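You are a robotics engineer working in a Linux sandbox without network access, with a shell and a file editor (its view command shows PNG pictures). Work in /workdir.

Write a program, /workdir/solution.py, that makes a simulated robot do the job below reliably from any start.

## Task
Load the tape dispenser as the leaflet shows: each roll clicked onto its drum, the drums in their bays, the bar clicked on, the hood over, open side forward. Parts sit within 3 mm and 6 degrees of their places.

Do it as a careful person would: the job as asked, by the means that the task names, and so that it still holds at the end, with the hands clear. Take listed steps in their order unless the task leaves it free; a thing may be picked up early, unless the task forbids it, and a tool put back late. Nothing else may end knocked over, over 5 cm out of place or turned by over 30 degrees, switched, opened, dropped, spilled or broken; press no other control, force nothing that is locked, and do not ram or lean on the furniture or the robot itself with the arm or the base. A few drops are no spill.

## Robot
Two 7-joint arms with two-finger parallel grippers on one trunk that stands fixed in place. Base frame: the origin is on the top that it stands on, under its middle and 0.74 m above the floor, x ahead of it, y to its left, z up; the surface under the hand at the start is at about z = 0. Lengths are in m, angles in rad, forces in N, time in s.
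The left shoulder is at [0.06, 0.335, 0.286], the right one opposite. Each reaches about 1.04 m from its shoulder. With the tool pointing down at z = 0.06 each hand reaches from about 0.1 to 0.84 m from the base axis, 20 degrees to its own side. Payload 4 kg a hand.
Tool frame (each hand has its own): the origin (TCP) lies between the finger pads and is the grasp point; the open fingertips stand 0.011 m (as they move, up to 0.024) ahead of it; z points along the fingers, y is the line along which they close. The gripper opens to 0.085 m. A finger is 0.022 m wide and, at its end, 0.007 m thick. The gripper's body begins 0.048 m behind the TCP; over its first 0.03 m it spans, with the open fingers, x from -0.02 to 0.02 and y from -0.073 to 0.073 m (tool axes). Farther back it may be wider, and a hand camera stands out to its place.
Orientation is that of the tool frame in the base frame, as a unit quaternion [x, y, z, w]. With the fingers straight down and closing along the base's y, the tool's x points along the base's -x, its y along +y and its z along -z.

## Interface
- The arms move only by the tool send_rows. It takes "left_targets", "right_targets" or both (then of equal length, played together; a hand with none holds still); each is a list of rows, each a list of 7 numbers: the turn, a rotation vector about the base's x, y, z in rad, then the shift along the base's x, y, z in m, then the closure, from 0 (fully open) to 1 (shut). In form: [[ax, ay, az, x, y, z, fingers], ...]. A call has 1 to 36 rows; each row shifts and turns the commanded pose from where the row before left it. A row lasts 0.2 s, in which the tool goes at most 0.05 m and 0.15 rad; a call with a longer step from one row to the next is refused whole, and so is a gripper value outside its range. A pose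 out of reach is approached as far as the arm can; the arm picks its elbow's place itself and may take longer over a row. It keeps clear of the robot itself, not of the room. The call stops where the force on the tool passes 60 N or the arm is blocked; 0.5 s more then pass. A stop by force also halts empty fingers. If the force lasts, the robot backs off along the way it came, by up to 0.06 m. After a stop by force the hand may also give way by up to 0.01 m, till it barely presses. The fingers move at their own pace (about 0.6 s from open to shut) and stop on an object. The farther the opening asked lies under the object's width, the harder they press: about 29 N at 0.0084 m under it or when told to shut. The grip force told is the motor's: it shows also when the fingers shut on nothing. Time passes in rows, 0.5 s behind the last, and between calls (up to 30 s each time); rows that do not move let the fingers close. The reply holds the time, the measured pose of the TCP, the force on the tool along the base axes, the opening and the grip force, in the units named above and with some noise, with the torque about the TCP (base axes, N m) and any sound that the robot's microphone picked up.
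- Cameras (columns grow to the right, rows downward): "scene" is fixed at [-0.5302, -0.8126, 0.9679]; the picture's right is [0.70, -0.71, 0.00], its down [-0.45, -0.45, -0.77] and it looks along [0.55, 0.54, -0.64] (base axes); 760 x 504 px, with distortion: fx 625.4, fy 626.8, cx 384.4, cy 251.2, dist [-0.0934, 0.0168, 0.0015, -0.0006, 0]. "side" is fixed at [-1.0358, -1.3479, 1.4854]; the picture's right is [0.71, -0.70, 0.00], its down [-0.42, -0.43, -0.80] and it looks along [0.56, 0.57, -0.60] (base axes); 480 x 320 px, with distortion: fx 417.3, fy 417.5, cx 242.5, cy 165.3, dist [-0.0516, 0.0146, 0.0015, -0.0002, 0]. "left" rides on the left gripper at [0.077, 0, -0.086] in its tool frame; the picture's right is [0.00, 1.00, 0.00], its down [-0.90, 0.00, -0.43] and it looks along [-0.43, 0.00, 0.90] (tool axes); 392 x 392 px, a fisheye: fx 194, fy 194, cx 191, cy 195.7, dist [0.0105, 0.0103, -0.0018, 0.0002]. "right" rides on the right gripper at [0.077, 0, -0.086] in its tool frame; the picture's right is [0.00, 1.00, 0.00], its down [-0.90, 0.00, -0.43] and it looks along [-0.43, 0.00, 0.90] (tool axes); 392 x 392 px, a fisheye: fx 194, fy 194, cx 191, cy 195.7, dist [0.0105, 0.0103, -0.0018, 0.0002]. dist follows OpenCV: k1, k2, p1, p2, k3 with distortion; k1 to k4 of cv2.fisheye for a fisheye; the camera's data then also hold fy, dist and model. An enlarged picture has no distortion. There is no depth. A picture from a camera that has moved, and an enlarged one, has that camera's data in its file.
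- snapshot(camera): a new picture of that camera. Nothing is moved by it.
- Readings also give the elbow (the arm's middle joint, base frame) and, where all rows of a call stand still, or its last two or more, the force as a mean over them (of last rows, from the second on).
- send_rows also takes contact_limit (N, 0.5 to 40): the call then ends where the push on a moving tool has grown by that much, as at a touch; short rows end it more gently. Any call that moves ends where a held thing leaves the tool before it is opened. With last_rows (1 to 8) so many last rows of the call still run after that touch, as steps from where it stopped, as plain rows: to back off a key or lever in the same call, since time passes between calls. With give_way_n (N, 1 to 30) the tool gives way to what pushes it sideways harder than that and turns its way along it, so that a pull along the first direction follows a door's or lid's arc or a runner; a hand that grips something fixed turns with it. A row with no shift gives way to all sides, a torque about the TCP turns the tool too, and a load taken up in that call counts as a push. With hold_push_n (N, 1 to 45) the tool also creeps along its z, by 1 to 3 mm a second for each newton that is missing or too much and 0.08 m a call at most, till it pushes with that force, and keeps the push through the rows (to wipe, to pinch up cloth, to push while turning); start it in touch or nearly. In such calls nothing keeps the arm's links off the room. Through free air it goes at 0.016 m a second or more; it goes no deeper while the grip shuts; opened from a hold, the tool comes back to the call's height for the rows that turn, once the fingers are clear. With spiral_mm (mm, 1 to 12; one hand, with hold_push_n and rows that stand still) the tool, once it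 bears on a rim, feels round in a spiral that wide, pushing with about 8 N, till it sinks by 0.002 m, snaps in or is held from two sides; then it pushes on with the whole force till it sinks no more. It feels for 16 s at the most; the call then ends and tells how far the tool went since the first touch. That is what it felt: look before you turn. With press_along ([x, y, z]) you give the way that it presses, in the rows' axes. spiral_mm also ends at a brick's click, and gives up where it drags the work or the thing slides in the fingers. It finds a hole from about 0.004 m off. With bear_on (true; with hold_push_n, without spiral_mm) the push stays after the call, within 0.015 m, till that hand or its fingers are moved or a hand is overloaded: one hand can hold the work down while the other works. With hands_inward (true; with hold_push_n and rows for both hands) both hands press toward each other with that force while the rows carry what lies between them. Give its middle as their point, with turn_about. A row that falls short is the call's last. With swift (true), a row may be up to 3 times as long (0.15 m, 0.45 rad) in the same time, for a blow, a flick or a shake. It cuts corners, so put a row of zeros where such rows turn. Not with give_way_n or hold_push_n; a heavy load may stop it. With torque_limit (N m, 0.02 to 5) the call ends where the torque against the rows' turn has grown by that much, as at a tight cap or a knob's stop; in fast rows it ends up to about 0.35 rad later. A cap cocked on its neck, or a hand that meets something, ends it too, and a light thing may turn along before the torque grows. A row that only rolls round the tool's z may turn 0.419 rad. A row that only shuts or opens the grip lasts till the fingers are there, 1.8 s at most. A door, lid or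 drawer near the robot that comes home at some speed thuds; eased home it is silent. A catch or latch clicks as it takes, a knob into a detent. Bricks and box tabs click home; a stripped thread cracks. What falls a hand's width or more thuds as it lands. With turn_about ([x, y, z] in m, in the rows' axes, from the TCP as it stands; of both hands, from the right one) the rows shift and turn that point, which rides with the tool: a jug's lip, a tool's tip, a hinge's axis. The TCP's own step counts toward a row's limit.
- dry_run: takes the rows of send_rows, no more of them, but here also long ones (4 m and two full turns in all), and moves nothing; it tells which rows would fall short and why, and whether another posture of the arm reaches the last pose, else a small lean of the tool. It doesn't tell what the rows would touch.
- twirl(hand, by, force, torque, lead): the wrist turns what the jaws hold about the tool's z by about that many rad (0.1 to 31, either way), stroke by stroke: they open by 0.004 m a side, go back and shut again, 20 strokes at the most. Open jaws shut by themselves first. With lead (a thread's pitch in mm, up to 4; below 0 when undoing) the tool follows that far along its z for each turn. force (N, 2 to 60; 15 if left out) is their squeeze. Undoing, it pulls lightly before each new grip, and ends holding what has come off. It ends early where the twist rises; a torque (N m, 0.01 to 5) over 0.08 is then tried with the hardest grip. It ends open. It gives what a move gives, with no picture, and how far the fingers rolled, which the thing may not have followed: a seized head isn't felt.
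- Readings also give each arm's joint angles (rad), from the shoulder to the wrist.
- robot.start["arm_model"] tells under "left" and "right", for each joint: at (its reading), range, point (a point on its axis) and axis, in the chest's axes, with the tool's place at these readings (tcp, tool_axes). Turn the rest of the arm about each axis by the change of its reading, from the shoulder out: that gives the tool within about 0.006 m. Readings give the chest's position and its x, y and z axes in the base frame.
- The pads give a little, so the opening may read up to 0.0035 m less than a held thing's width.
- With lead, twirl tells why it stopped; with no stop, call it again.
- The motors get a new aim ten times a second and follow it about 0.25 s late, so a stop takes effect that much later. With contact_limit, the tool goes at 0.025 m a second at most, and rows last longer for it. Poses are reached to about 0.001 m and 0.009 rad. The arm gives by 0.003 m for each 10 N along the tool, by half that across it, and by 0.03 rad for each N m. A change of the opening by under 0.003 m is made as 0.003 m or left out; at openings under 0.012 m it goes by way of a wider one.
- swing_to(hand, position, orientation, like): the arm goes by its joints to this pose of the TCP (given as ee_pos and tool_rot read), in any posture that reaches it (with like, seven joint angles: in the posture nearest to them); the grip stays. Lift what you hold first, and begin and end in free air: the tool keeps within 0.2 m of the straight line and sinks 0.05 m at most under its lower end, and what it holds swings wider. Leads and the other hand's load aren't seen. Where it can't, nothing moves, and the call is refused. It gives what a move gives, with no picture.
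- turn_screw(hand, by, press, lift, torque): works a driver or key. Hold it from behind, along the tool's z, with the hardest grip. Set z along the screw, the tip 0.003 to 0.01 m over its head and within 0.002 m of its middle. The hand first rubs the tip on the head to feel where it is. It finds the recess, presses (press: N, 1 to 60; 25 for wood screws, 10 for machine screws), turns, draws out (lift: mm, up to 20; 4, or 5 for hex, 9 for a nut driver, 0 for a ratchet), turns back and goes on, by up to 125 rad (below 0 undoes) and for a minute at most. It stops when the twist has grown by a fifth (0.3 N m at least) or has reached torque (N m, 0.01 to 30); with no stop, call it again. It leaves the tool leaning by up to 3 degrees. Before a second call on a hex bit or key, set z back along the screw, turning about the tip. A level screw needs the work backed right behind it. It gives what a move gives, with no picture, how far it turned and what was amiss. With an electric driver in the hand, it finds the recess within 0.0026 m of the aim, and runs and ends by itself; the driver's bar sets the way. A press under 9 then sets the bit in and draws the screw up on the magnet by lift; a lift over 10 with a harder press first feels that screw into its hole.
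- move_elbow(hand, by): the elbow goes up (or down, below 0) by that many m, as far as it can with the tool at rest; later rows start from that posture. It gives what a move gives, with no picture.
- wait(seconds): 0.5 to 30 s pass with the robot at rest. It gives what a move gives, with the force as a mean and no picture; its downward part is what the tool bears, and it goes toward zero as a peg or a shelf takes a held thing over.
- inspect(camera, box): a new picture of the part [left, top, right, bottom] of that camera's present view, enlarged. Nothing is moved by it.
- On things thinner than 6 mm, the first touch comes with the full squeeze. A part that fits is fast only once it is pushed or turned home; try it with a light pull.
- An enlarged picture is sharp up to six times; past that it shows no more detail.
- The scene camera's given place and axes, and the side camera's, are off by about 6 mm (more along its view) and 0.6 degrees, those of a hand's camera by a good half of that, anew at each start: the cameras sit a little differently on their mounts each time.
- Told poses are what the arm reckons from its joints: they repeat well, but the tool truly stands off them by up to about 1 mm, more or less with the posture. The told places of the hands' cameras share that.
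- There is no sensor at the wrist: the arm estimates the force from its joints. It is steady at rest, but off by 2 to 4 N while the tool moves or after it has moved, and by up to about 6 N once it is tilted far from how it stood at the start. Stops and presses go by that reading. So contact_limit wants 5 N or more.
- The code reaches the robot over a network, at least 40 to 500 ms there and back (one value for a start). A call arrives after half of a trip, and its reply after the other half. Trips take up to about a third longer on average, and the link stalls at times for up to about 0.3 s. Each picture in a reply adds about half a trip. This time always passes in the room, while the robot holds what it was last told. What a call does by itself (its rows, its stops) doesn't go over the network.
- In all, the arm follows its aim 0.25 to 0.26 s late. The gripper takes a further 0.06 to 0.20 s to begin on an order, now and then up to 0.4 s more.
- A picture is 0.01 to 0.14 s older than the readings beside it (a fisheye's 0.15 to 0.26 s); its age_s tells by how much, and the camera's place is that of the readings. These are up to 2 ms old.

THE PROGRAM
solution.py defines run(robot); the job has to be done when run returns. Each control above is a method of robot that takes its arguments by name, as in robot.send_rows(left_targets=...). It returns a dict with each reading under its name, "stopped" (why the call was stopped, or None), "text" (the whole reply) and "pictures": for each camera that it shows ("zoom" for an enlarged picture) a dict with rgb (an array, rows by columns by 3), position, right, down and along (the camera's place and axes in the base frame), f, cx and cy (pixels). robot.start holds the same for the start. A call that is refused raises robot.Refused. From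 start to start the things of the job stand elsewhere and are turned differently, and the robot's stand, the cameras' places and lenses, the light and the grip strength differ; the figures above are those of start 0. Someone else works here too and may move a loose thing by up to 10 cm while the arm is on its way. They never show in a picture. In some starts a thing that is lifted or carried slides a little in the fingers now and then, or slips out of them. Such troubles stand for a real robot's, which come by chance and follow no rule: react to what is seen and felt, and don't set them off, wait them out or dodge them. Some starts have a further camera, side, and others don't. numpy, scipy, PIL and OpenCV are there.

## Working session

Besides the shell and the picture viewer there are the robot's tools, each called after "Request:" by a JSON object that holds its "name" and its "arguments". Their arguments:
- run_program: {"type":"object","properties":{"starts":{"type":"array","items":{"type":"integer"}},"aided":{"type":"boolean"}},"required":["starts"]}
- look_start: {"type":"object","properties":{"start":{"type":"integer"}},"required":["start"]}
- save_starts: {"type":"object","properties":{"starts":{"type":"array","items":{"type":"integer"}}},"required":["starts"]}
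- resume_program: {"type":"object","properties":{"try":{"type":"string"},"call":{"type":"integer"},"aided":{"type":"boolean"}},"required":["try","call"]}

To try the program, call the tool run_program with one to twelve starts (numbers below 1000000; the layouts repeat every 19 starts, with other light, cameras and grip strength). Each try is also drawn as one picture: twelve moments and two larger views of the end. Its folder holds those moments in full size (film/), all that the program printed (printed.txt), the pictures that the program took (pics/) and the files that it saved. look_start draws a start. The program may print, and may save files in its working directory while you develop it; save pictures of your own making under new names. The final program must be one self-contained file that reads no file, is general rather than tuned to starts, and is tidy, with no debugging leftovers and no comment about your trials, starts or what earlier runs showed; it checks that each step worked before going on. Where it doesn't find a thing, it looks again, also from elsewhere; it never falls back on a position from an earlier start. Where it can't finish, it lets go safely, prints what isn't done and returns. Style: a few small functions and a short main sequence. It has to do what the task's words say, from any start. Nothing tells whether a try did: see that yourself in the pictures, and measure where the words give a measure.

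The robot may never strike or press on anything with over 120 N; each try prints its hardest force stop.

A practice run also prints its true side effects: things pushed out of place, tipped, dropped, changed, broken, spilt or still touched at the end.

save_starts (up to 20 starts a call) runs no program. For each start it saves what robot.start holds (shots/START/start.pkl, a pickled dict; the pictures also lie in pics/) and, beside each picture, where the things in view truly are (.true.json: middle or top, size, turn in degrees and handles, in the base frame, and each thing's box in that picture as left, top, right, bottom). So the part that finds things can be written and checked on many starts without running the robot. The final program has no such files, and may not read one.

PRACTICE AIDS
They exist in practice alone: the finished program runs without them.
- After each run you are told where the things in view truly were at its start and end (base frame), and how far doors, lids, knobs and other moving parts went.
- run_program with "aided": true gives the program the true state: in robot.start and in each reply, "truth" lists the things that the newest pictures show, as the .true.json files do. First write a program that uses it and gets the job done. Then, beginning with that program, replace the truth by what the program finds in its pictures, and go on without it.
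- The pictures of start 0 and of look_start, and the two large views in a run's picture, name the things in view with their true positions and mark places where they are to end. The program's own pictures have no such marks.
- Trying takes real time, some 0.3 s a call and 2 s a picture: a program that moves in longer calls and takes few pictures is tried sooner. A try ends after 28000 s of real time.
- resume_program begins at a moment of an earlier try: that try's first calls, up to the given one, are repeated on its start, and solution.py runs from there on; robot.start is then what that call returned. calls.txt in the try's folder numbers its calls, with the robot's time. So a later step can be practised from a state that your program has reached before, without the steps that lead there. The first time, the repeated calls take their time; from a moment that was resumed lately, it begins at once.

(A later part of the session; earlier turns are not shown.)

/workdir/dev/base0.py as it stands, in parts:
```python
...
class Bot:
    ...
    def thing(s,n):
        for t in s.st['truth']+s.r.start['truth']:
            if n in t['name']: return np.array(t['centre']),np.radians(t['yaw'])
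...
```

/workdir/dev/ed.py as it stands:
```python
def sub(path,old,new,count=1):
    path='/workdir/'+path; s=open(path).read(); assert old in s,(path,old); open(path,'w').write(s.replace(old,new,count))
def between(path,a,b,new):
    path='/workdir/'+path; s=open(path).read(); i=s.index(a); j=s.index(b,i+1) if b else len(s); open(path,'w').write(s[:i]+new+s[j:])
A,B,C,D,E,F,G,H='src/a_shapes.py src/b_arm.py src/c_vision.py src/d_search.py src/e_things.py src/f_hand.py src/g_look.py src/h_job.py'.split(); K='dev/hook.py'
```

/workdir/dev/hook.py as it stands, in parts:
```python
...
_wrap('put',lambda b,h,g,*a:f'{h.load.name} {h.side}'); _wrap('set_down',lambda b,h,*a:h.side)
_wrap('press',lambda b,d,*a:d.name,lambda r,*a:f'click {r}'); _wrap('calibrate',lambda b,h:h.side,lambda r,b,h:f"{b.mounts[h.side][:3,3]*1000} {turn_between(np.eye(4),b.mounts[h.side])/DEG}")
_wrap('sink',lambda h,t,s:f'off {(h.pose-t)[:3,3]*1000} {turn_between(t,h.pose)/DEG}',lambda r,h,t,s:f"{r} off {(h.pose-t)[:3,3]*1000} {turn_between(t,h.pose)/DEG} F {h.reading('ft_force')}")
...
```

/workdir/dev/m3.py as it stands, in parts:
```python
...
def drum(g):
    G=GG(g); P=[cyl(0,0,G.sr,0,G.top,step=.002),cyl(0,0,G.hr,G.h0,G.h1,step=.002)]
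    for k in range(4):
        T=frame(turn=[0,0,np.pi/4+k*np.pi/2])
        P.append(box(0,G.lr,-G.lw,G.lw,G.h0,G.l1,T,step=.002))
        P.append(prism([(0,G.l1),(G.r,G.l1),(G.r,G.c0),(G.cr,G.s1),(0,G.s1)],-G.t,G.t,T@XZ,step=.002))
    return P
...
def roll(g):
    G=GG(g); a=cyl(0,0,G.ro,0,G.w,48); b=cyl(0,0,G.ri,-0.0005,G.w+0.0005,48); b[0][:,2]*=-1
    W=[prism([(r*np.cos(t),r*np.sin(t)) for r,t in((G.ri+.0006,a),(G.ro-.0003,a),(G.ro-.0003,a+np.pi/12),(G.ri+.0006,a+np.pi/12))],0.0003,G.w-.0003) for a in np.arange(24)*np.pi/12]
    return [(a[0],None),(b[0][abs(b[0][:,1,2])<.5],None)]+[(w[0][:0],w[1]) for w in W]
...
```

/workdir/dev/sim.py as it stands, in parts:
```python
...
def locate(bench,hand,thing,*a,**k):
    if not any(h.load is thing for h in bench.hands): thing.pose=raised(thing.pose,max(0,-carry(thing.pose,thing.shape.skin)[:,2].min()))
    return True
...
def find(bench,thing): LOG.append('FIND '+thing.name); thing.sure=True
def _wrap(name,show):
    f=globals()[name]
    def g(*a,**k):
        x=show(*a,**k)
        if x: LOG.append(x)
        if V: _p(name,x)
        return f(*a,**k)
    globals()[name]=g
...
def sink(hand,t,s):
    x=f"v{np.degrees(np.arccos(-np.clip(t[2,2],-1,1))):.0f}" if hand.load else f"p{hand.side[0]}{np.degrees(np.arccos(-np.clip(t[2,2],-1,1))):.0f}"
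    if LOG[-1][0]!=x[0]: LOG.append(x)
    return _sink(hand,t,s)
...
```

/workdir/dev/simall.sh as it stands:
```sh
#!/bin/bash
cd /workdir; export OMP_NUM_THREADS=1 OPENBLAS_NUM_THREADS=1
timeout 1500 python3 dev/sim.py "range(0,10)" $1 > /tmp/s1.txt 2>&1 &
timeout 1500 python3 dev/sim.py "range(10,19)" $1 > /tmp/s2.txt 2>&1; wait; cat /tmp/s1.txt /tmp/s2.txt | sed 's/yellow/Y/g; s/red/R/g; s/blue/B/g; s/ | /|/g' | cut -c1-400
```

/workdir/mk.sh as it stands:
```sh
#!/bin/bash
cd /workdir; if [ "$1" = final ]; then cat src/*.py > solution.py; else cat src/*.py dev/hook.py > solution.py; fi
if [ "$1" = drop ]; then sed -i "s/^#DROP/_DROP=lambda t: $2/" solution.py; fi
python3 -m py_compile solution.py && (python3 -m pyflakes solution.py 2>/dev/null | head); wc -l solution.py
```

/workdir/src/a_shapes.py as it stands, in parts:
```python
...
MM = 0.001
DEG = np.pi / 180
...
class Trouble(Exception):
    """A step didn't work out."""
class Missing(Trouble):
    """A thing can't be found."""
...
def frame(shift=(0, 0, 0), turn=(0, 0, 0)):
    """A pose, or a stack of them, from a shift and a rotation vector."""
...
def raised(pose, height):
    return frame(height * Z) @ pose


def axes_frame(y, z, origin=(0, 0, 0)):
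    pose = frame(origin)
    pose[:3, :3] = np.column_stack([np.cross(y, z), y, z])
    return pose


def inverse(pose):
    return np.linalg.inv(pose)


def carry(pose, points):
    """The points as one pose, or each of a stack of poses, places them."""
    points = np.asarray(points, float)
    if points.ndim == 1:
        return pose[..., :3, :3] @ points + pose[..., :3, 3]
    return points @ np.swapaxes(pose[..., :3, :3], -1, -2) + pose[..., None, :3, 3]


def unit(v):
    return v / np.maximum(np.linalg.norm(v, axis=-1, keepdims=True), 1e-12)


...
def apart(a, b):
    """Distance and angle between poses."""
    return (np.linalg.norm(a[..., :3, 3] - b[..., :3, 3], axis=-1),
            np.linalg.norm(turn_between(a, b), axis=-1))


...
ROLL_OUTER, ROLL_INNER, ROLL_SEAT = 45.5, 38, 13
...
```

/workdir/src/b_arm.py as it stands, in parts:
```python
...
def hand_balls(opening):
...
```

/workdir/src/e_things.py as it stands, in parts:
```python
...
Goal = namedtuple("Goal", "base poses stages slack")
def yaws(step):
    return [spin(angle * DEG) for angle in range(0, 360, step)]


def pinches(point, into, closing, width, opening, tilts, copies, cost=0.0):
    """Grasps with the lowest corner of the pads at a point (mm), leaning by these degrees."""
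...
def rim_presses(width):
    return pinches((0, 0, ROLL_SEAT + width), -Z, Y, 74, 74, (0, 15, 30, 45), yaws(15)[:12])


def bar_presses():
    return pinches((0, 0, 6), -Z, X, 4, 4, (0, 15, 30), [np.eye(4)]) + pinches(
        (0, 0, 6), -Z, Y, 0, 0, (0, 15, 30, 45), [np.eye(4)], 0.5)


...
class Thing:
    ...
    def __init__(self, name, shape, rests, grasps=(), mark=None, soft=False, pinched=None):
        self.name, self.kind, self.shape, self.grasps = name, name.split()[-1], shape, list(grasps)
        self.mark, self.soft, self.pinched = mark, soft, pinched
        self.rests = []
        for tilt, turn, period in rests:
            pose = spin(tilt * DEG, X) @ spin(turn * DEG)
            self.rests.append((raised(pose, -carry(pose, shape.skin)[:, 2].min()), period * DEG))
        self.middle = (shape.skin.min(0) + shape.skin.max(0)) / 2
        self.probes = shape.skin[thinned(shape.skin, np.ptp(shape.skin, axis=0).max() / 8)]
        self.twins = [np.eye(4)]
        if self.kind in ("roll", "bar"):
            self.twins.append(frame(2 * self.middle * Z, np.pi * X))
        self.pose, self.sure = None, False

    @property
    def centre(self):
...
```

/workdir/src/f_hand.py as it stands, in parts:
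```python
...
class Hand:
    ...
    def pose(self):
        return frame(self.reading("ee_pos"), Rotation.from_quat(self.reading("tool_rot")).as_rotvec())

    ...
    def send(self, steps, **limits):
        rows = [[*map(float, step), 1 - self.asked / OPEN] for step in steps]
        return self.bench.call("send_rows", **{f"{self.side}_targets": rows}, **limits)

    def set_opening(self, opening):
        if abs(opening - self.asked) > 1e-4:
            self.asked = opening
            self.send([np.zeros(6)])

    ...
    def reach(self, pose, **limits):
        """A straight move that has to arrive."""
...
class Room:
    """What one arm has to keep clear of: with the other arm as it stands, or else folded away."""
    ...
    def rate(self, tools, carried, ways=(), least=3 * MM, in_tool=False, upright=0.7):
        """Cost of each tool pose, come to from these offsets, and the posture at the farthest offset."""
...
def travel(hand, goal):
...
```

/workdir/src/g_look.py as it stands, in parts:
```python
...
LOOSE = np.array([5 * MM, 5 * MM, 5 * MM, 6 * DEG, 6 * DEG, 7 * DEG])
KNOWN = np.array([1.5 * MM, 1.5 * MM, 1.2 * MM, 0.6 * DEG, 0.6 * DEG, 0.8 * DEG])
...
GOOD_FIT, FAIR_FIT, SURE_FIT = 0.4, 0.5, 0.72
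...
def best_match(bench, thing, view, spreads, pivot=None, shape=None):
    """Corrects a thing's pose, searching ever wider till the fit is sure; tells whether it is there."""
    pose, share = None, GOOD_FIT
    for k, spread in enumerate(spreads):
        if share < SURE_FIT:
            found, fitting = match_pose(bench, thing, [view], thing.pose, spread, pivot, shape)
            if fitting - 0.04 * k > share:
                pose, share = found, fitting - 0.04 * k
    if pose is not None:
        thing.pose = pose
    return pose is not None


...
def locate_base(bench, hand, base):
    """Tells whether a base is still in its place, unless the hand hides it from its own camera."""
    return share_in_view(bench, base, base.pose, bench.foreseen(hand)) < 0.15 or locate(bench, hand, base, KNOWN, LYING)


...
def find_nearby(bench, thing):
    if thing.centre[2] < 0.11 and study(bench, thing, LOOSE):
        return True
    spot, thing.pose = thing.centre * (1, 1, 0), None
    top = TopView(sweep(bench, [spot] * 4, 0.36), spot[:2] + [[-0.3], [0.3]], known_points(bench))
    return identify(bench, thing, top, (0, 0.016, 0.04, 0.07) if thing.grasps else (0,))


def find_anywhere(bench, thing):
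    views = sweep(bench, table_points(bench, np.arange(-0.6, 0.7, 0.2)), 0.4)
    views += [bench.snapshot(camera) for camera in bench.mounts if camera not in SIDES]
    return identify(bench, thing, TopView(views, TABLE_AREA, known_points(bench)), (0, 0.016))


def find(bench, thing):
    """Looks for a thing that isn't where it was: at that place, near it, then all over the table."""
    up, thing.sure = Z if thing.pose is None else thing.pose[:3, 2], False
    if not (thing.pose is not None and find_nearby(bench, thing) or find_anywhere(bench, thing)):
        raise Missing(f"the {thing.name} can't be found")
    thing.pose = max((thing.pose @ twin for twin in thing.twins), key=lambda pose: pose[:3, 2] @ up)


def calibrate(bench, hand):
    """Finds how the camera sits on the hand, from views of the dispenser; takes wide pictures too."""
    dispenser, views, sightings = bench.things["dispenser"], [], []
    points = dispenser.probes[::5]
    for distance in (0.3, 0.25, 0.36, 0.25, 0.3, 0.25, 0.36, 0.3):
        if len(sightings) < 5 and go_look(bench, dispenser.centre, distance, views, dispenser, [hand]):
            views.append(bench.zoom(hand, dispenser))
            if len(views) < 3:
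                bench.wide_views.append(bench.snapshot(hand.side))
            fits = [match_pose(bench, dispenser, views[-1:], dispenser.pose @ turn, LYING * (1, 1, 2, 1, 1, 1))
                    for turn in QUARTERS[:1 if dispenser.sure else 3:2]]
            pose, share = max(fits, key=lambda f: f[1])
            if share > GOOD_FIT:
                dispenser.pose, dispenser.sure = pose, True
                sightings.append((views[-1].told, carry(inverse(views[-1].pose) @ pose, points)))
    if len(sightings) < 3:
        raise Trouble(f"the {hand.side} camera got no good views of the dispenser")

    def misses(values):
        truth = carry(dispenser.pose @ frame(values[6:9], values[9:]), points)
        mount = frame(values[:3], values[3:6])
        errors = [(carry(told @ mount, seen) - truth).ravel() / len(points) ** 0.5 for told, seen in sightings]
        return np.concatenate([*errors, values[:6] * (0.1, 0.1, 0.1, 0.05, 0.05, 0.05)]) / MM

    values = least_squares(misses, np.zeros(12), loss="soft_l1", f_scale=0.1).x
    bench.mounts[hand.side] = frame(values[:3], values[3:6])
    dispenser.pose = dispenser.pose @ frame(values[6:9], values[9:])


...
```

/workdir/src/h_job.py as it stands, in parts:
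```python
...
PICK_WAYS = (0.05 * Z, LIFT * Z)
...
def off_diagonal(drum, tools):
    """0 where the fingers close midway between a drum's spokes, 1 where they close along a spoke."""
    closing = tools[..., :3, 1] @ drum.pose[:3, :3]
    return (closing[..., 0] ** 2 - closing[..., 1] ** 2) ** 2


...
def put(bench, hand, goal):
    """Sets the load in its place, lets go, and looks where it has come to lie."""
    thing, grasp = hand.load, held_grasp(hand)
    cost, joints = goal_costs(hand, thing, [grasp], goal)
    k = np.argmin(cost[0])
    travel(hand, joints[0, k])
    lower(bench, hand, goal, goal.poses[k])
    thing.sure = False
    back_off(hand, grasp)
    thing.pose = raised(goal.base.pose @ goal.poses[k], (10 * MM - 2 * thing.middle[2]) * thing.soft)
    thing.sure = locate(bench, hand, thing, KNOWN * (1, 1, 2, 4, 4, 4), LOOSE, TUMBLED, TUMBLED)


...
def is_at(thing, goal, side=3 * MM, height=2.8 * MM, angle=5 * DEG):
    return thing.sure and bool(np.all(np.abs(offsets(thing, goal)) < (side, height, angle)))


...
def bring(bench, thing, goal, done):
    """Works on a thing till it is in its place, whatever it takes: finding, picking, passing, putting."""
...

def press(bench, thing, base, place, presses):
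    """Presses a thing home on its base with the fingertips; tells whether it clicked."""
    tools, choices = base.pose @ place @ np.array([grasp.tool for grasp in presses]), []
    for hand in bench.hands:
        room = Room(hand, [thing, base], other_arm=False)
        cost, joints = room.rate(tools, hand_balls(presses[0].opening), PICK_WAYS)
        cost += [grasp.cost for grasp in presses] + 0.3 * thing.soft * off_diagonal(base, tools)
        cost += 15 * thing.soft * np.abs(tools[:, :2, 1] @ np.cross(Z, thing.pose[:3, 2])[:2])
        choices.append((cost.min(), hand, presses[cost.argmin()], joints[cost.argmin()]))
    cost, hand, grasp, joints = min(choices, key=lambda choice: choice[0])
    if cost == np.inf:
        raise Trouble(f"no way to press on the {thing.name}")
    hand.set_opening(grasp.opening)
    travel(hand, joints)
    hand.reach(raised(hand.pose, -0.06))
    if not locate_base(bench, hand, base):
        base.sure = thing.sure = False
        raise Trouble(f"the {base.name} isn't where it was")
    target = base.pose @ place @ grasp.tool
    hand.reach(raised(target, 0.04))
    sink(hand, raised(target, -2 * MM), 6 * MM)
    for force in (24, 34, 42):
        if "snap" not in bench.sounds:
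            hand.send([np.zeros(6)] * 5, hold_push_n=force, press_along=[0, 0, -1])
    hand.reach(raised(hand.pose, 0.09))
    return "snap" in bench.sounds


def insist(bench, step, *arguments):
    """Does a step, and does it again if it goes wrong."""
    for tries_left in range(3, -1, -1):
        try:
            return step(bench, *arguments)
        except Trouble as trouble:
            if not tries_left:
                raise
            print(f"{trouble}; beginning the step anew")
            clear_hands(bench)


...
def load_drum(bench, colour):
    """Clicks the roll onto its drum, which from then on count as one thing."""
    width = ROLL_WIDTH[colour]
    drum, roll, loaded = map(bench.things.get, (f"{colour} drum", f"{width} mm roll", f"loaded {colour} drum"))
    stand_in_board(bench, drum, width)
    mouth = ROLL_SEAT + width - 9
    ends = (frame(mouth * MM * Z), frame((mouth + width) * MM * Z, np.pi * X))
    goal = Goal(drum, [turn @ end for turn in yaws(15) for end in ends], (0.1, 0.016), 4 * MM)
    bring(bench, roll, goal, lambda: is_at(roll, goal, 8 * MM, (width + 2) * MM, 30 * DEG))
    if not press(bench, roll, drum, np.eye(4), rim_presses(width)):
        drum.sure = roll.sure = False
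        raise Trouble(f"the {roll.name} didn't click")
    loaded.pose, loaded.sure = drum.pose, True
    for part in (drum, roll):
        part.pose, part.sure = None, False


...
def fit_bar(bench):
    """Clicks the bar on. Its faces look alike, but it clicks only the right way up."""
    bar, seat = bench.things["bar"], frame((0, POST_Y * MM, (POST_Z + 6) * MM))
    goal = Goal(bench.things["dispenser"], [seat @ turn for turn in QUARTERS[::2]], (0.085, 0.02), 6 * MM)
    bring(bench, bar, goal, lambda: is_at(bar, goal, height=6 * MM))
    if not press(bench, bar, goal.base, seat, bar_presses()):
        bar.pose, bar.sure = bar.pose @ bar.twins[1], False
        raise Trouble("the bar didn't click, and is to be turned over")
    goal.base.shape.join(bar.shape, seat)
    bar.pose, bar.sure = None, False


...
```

```bash
cd /workdir; cat > /tmp/e5.py <<'E'
exec(open('/workdir/dev/ed.py').read())
sub(E,'''def bar_presses():
    return pinches((0, 0, 6), -Z, X, 4, 4, (0, 15, 30), [np.eye(4)]) + pinches(
        (0, 0, 6), -Z, Y, 0, 0, (0, 15, 30, 45), [np.eye(4)], 0.5)
''','''def pokes():
    """Presses with shut fingers on the origin, their width along x."""
    return pinches((0, 0, 0), -Z, Y, 0, 0, (0, 15, 30, 45), [np.eye(4)], 0.5)


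def bar_presses():
    return pinches((0, 0, 0), -Z, X, 4, 4, (0, 15, 30), [np.eye(4)]) + pokes()
''')
sub(E,"        self.pose, self.sure = None, False\n\n    @property","        self.pose, self.sure, self.clarity = None, False, 1.0\n\n    @property")
sub(G,"    pose, share = None, GOOD_FIT\n","    pose, share = None, GOOD_FIT * thing.clarity\n")
between(G,'def find(bench, thing):','def calibrate(','''def find(bench, thing):
    """Looks for a thing that isn't where it was: at that place, near it, then all over the table.

    If it hasn't moved after all, it is hard to make out, and poorer fits will do from then on.
    """
    last, thing.sure = np.eye(4) if thing.pose is None else thing.pose, False
    if not (thing.pose is not None and find_nearby(bench, thing) or find_anywhere(bench, thing)):
        raise Missing(f"the {thing.name} can't be found")
    thing.pose = max((thing.pose @ twin for twin in thing.twins), key=lambda pose: pose[:3, 2] @ last[:3, 2])
    if apart(last, thing.pose)[0] < 4 * MM:
        thing.clarity = max(0.6, thing.clarity - 0.2)


''')
sub(H,"thing.pose = raised(goal.base.pose @ goal.poses[k], (10 * MM - 2 * thing.middle[2]) * thing.soft)","thing.pose = raised(goal.base.pose @ goal.poses[k], (MM - thing.middle[2] / 2) * thing.soft)")
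between(H,'def press(','def insist(','''def touch(bench, thing, base, place, presses):
    """Brings fingertips down to a place on a thing that sits on its base, and gives the hand."""
    tools, choices = base.pose @ place @ np.array([grasp.tool for grasp in presses]), []
    for hand in bench.hands:
        room = Room(hand, [thing, base], other_arm=False)
        cost, joints = room.rate(tools, hand_balls(presses[0].opening), PICK_WAYS)
        cost += [grasp.cost for grasp in presses] + 0.3 * thing.soft * off_diagonal(base, tools)
        choices.append((cost.min(), hand, presses[cost.argmin()], joints[cost.argmin()]))
    cost, hand, grasp, joints = min(choices, key=lambda choice: choice[0])
    if cost == np.inf:
        raise Trouble(f"no way to press on the {thing.name}")
    hand.set_opening(grasp.opening)
    travel(hand, joints)
    hand.reach(raised(hand.pose, -0.05))
    if not locate_base(bench, hand, base):
        base.sure = thing.sure = False
        raise Trouble(f"the {base.name} isn't where it was")
    target = base.pose @ place @ grasp.tool
    hand.reach(raised(target, 0.045))
    sink(hand, raised(target, -2 * MM), 6 * MM)
    return hand


def press(bench, thing, base, place, presses):
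    """Presses a thing home on its base; tells whether it clicked."""
    hand = touch(bench, thing, base, place, presses)
    for force in (24, 34, 42):
        if "snap" not in bench.sounds:
            hand.send([np.zeros(6)] * 5, hold_push_n=force, press_along=[0, 0, -1])
    hand.reach(raised(hand.pose, 0.09))
    return "snap" in bench.sounds


def straighten(bench, roll, drum):
    """Pushes down the high side of a roll that has jammed askew on its drum."""
    axis = inverse(drum.pose)[:3, :3] @ roll.pose[:3, 2]
    outward = unit(axis * (-1, -1, 0) * np.sign(axis[2]))
    height = carry(inverse(drum.pose), roll.centre)[2] + roll.middle[2] - 0.03 * np.linalg.norm(axis[:2])
    place = axes_frame(np.cross(Z, outward), Z, ROLL_INNER * MM * outward + height * Z)
    hand = touch(bench, roll, drum, place, pokes())
    hand.reach(raised(hand.pose, 0.09))
    roll.sure = False
    level = frame((ROLL_SEAT + 1) * MM * Z) @ max(roll.twins, key=lambda twin: twin[2, 2] * axis[2])
    cocked, roll.pose = roll.pose, drum.pose @ level
    if not locate(bench, hand, roll, KNOWN, LOOSE):
        roll.pose = cocked


''')
between(H,'    mouth = ROLL_SEAT + width - 9','    loaded.pose, loaded.sure','''    places = [frame((ROLL_SEAT + width / 4) * MM * Z) @ turn @ twin for turn in yaws(15) for twin in roll.twins]
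    goal = Goal(drum, places, (0.08 + width * MM, (7 + 0.75 * width) * MM), (0.75 * width - 5) * MM)
    for pokes_left in range(3, -1, -1):
        bring(bench, roll, goal, lambda: is_at(roll, goal, 8 * MM, width * MM, 30 * DEG))
        if is_at(roll, goal, 8 * MM, width * MM, 7 * DEG) or not pokes_left:
            break
        straighten(bench, roll, drum)
    if not press(bench, roll, drum, np.eye(4), rim_presses(width)):
        drum.sure = roll.sure = bench.things["board"].sure = False
        raise Trouble(f"the {roll.name} didn't click")
''')
sub(H,"if not press(bench, bar, goal.base, seat, bar_presses()):","if not press(bench, bar, goal.base, raised(seat, 6 * MM), bar_presses()):")
sub(K,"_wrap('press',","_wrap('straighten',lambda b,r,d:r.name); _wrap('press',")
E
python3 /tmp/e5.py; ./mk.sh; sed -i 's/timeout 1500/timeout 560/' dev/simall.sh; export OMP_NUM_THREADS=1 OPENBLAS_NUM_THREADS=1; (timeout 560 python3 dev/sim.py "[7,13,0,11,4,9]" > /tmp/s1.txt 2>&1) & timeout 560 python3 dev/sim.py "[18,15,2,6,16,17]" > /tmp/s2.txt 2>&1; wait; cat /tmp/s1.txt /tmp/s2.txt | sed 's/yellow/Y/g; s/red/R/g; s/blue/B/g; s/ | /|/g' | cut -c1-300
```

```text
2054 solution.py
7 OK 48s|12 L45 v45 pl45|+Y L45 > R32 v5|R R15 v15|24 L0 v0 pr15|+R R15 > L83 v5|B L15 v15|36 R0 v0 pr15|+B R15 > L65 v5|bar R15 v15 pl0|hood R0 v0
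13 OK 49s|12 L30 v30 pl0|+Y L0 > R80 v5|R L0 v0|24 L30 v30 pl0|+R L0 > R45 v5|36 L0 v0 pl0|+B L0 > R80 v5|bar R30 v30 pr0|hood R0 v0
0 OK 50s|12 L15 v15 pl0|+Y L0 > R46 v5|24 R0 v0 pl0|+R L0 > R80 v5|36 L0 v0 pl0|+B L0 > R80 v5|bar R30 v30 pr0|hood R0 v0
11 OK 63s|12 L0 v0 pl0|+Y L0 > R80 > L70 v5|24 L15 v15 pl0|+R L0 > R80 v5|36 L0 v0 pl0|+B L0 > R80 v5|bar R15 v15 pr15|hood L0 v0
4 OK 50s|12 L15 v15 pl0|+Y L0 > R80 v5|R L0 v0|24 L30 v30 pl0|+R L0 > R46 v5|36 L0 v0 pl0|+B L0 > R80 v5|bar R15 v15 pr0|hood R0 v0
9 OK 54s|12 L15 v15 pl0|+Y L0 > R46 v5|R L0 v0|24 L30 v30 pl0|+R L0 > R46 v5|B L15 v15|36 L15 v15 pl0|+B L0 > R46 v5|bar L0 v0 pl0|hood L0 v0
18 OK 44s|Y R58 v58|12 R30 v30 pr45|+Y R30 > L59 v5|24 L30 v30 pr15|+R R15 > L73 v5|36 R0 v0 pr0|+B R0 > L80 v5|bar R15 v15 pl0|hood L0 v0
15 OK 68s|Y L0 v0|12 L0 v0 pl0|+Y L0 > R92 v5|24 L0 v0 pl0|+R L0 > R92 v5|36 R0 v0 pl0|+B L0 > R92 v5|bar|hood R0 down v0|bar L0 v0 pr0|hood R0 v0
2 OK 52s|Y L0 v0|12 L0 v0 pl0|+Y L0 > R80 v5|R L0 v0|24 L15 v15 pl0|+R L0 > R80 v15|36 L0 v0 pl0|+B R45 > L45 v25|bar L15 v15 pr0|hood L15 v15
6 OK 63s|12 R15 v15 pr0|+Y R0 > L80 v15|R R15 v15|24 L0 v0 pr0|+R R0 > L46 v5|36 R30 v30 pl0|+B L0 > R80 v5|bar R15 v15 pl15|hood R0 v0
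16 OK 46s|12 R0 v0 pr0|+Y R0 > L80 v5|24 L0 v0 pl0|+R R0 > L46 v5|B L0 v0|36 R0 v0 pr0|+B R0 > L46 v5|bar R15 v15 pr0|hood R0 v0
17 OK 54s|Y L15 v15|12 L30 v30 pl0|+Y L0 > R80 v5|24 R15 v15 pl0|+R L0 > R80 v5|36 R0 v0 pl0|+B L0 > R45 v5|bar L15 v15 pr0|hood L0 v0
```

```bash
cd /workdir; cat > dev/body.py <<'E'
def body(b):
    b.things['36 mm roll'].sure=True
    load_drum(b,'blue')
E
python3 dev/res.py 027_start20 786.2 dev/body.py; awk '$2>784 && $2<790' runs/027_start20/calls.txt
```

```text
027_start20 call 398 at 786.2
397 785.0 s send_rows
398 786.2 s send_rows
399 786.3 s inspect
400 789.4 s send_rows
```

```bash
cd /workdir; cat dev/body.py; wc -l src/*.py; ls
```

```text
def body(b):
    b.things['36 mm roll'].sure=True
    load_drum(b,'blue')
  297 src/a_shapes.py
  111 src/b_arm.py
  158 src/c_vision.py
  137 src/d_search.py
  110 src/e_things.py
  270 src/f_hand.py
  371 src/g_look.py
  504 src/h_job.py
 1958 total
__pycache__
dev
mk.sh
mont.py
pics
runs
shots
solution.py
src
start0
truth.py
view
```

Request:
{"name": "resume_program", "arguments": {"try": "027_start20", "call": 398, "aided": true}}

```text
start 20: the program ran to its end; ended at 1017 s after 128 calls; force stops 0; side effects: none; picture: runs/028_start20/film.png
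truly, at the start (base frame, m): bench tape dispenser middle [0.3, -0.263, 0.042], turned 84.0 degrees; yellow drum middle [0.362, 0.307, 0.023], turned -91.0 degrees; red drum middle [0.43, -0.048, 0.025], turned 6.0 degrees; blue drum middle [0.326, -0.067, 0.031], turned -104.0 degrees; clear dust hood middle [0.294, -0.617, 0.068], turned 15.0 degrees; narrow tape roll middle [0.19, 0.234, 0.006], turned -79.0 degrees; medium tape roll middle [0.156, 0.079, 0.012], turned 23.0 degrees; wide tape roll middle [0.029, -0.207, 0.018], turned 100.0 degrees; tape rest bar middle [0.204, -0.45, 0.006], turned 36.0 degrees; leaflet middle [0.602, -0.129, 0.133], turned -93.0 degrees; loading board middle [0.36, 0.205, 0.007], turned -91.0 degrees
truly, at the end (base frame, m): bench tape dispenser middle [0.3, -0.263, 0.042], turned 84.0 degrees; yellow drum middle [0.278, -0.321, 0.07], turned 174.0 degrees; red drum middle [0.283, -0.273, 0.07], turned 174.0 degrees; blue drum middle [0.361, 0.206, 0.035], turned -77.0 degrees; clear dust hood middle [0.294, -0.617, 0.068], turned 15.0 degrees; narrow tape roll middle [0.278, -0.321, 0.07], turned 174.0 degrees; medium tape roll middle [0.283, -0.273, 0.07], turned 174.0 degrees; wide tape roll middle [0.361, 0.206, 0.035], turned -68.0 degrees; tape rest bar middle [0.204, -0.45, 0.006], turned 36.0 degrees; loading board middle [0.36, 0.206, 0.007], turned -91.0 degrees; sealed tape carton middle [0.61, 0.43, 0.055], turned -84.0 degrees; leaflet middle [0.602, -0.129, 0.133], turned -93.0 degrees
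830 the 36 mm roll isn't where it was; trying again
troubles 1
```

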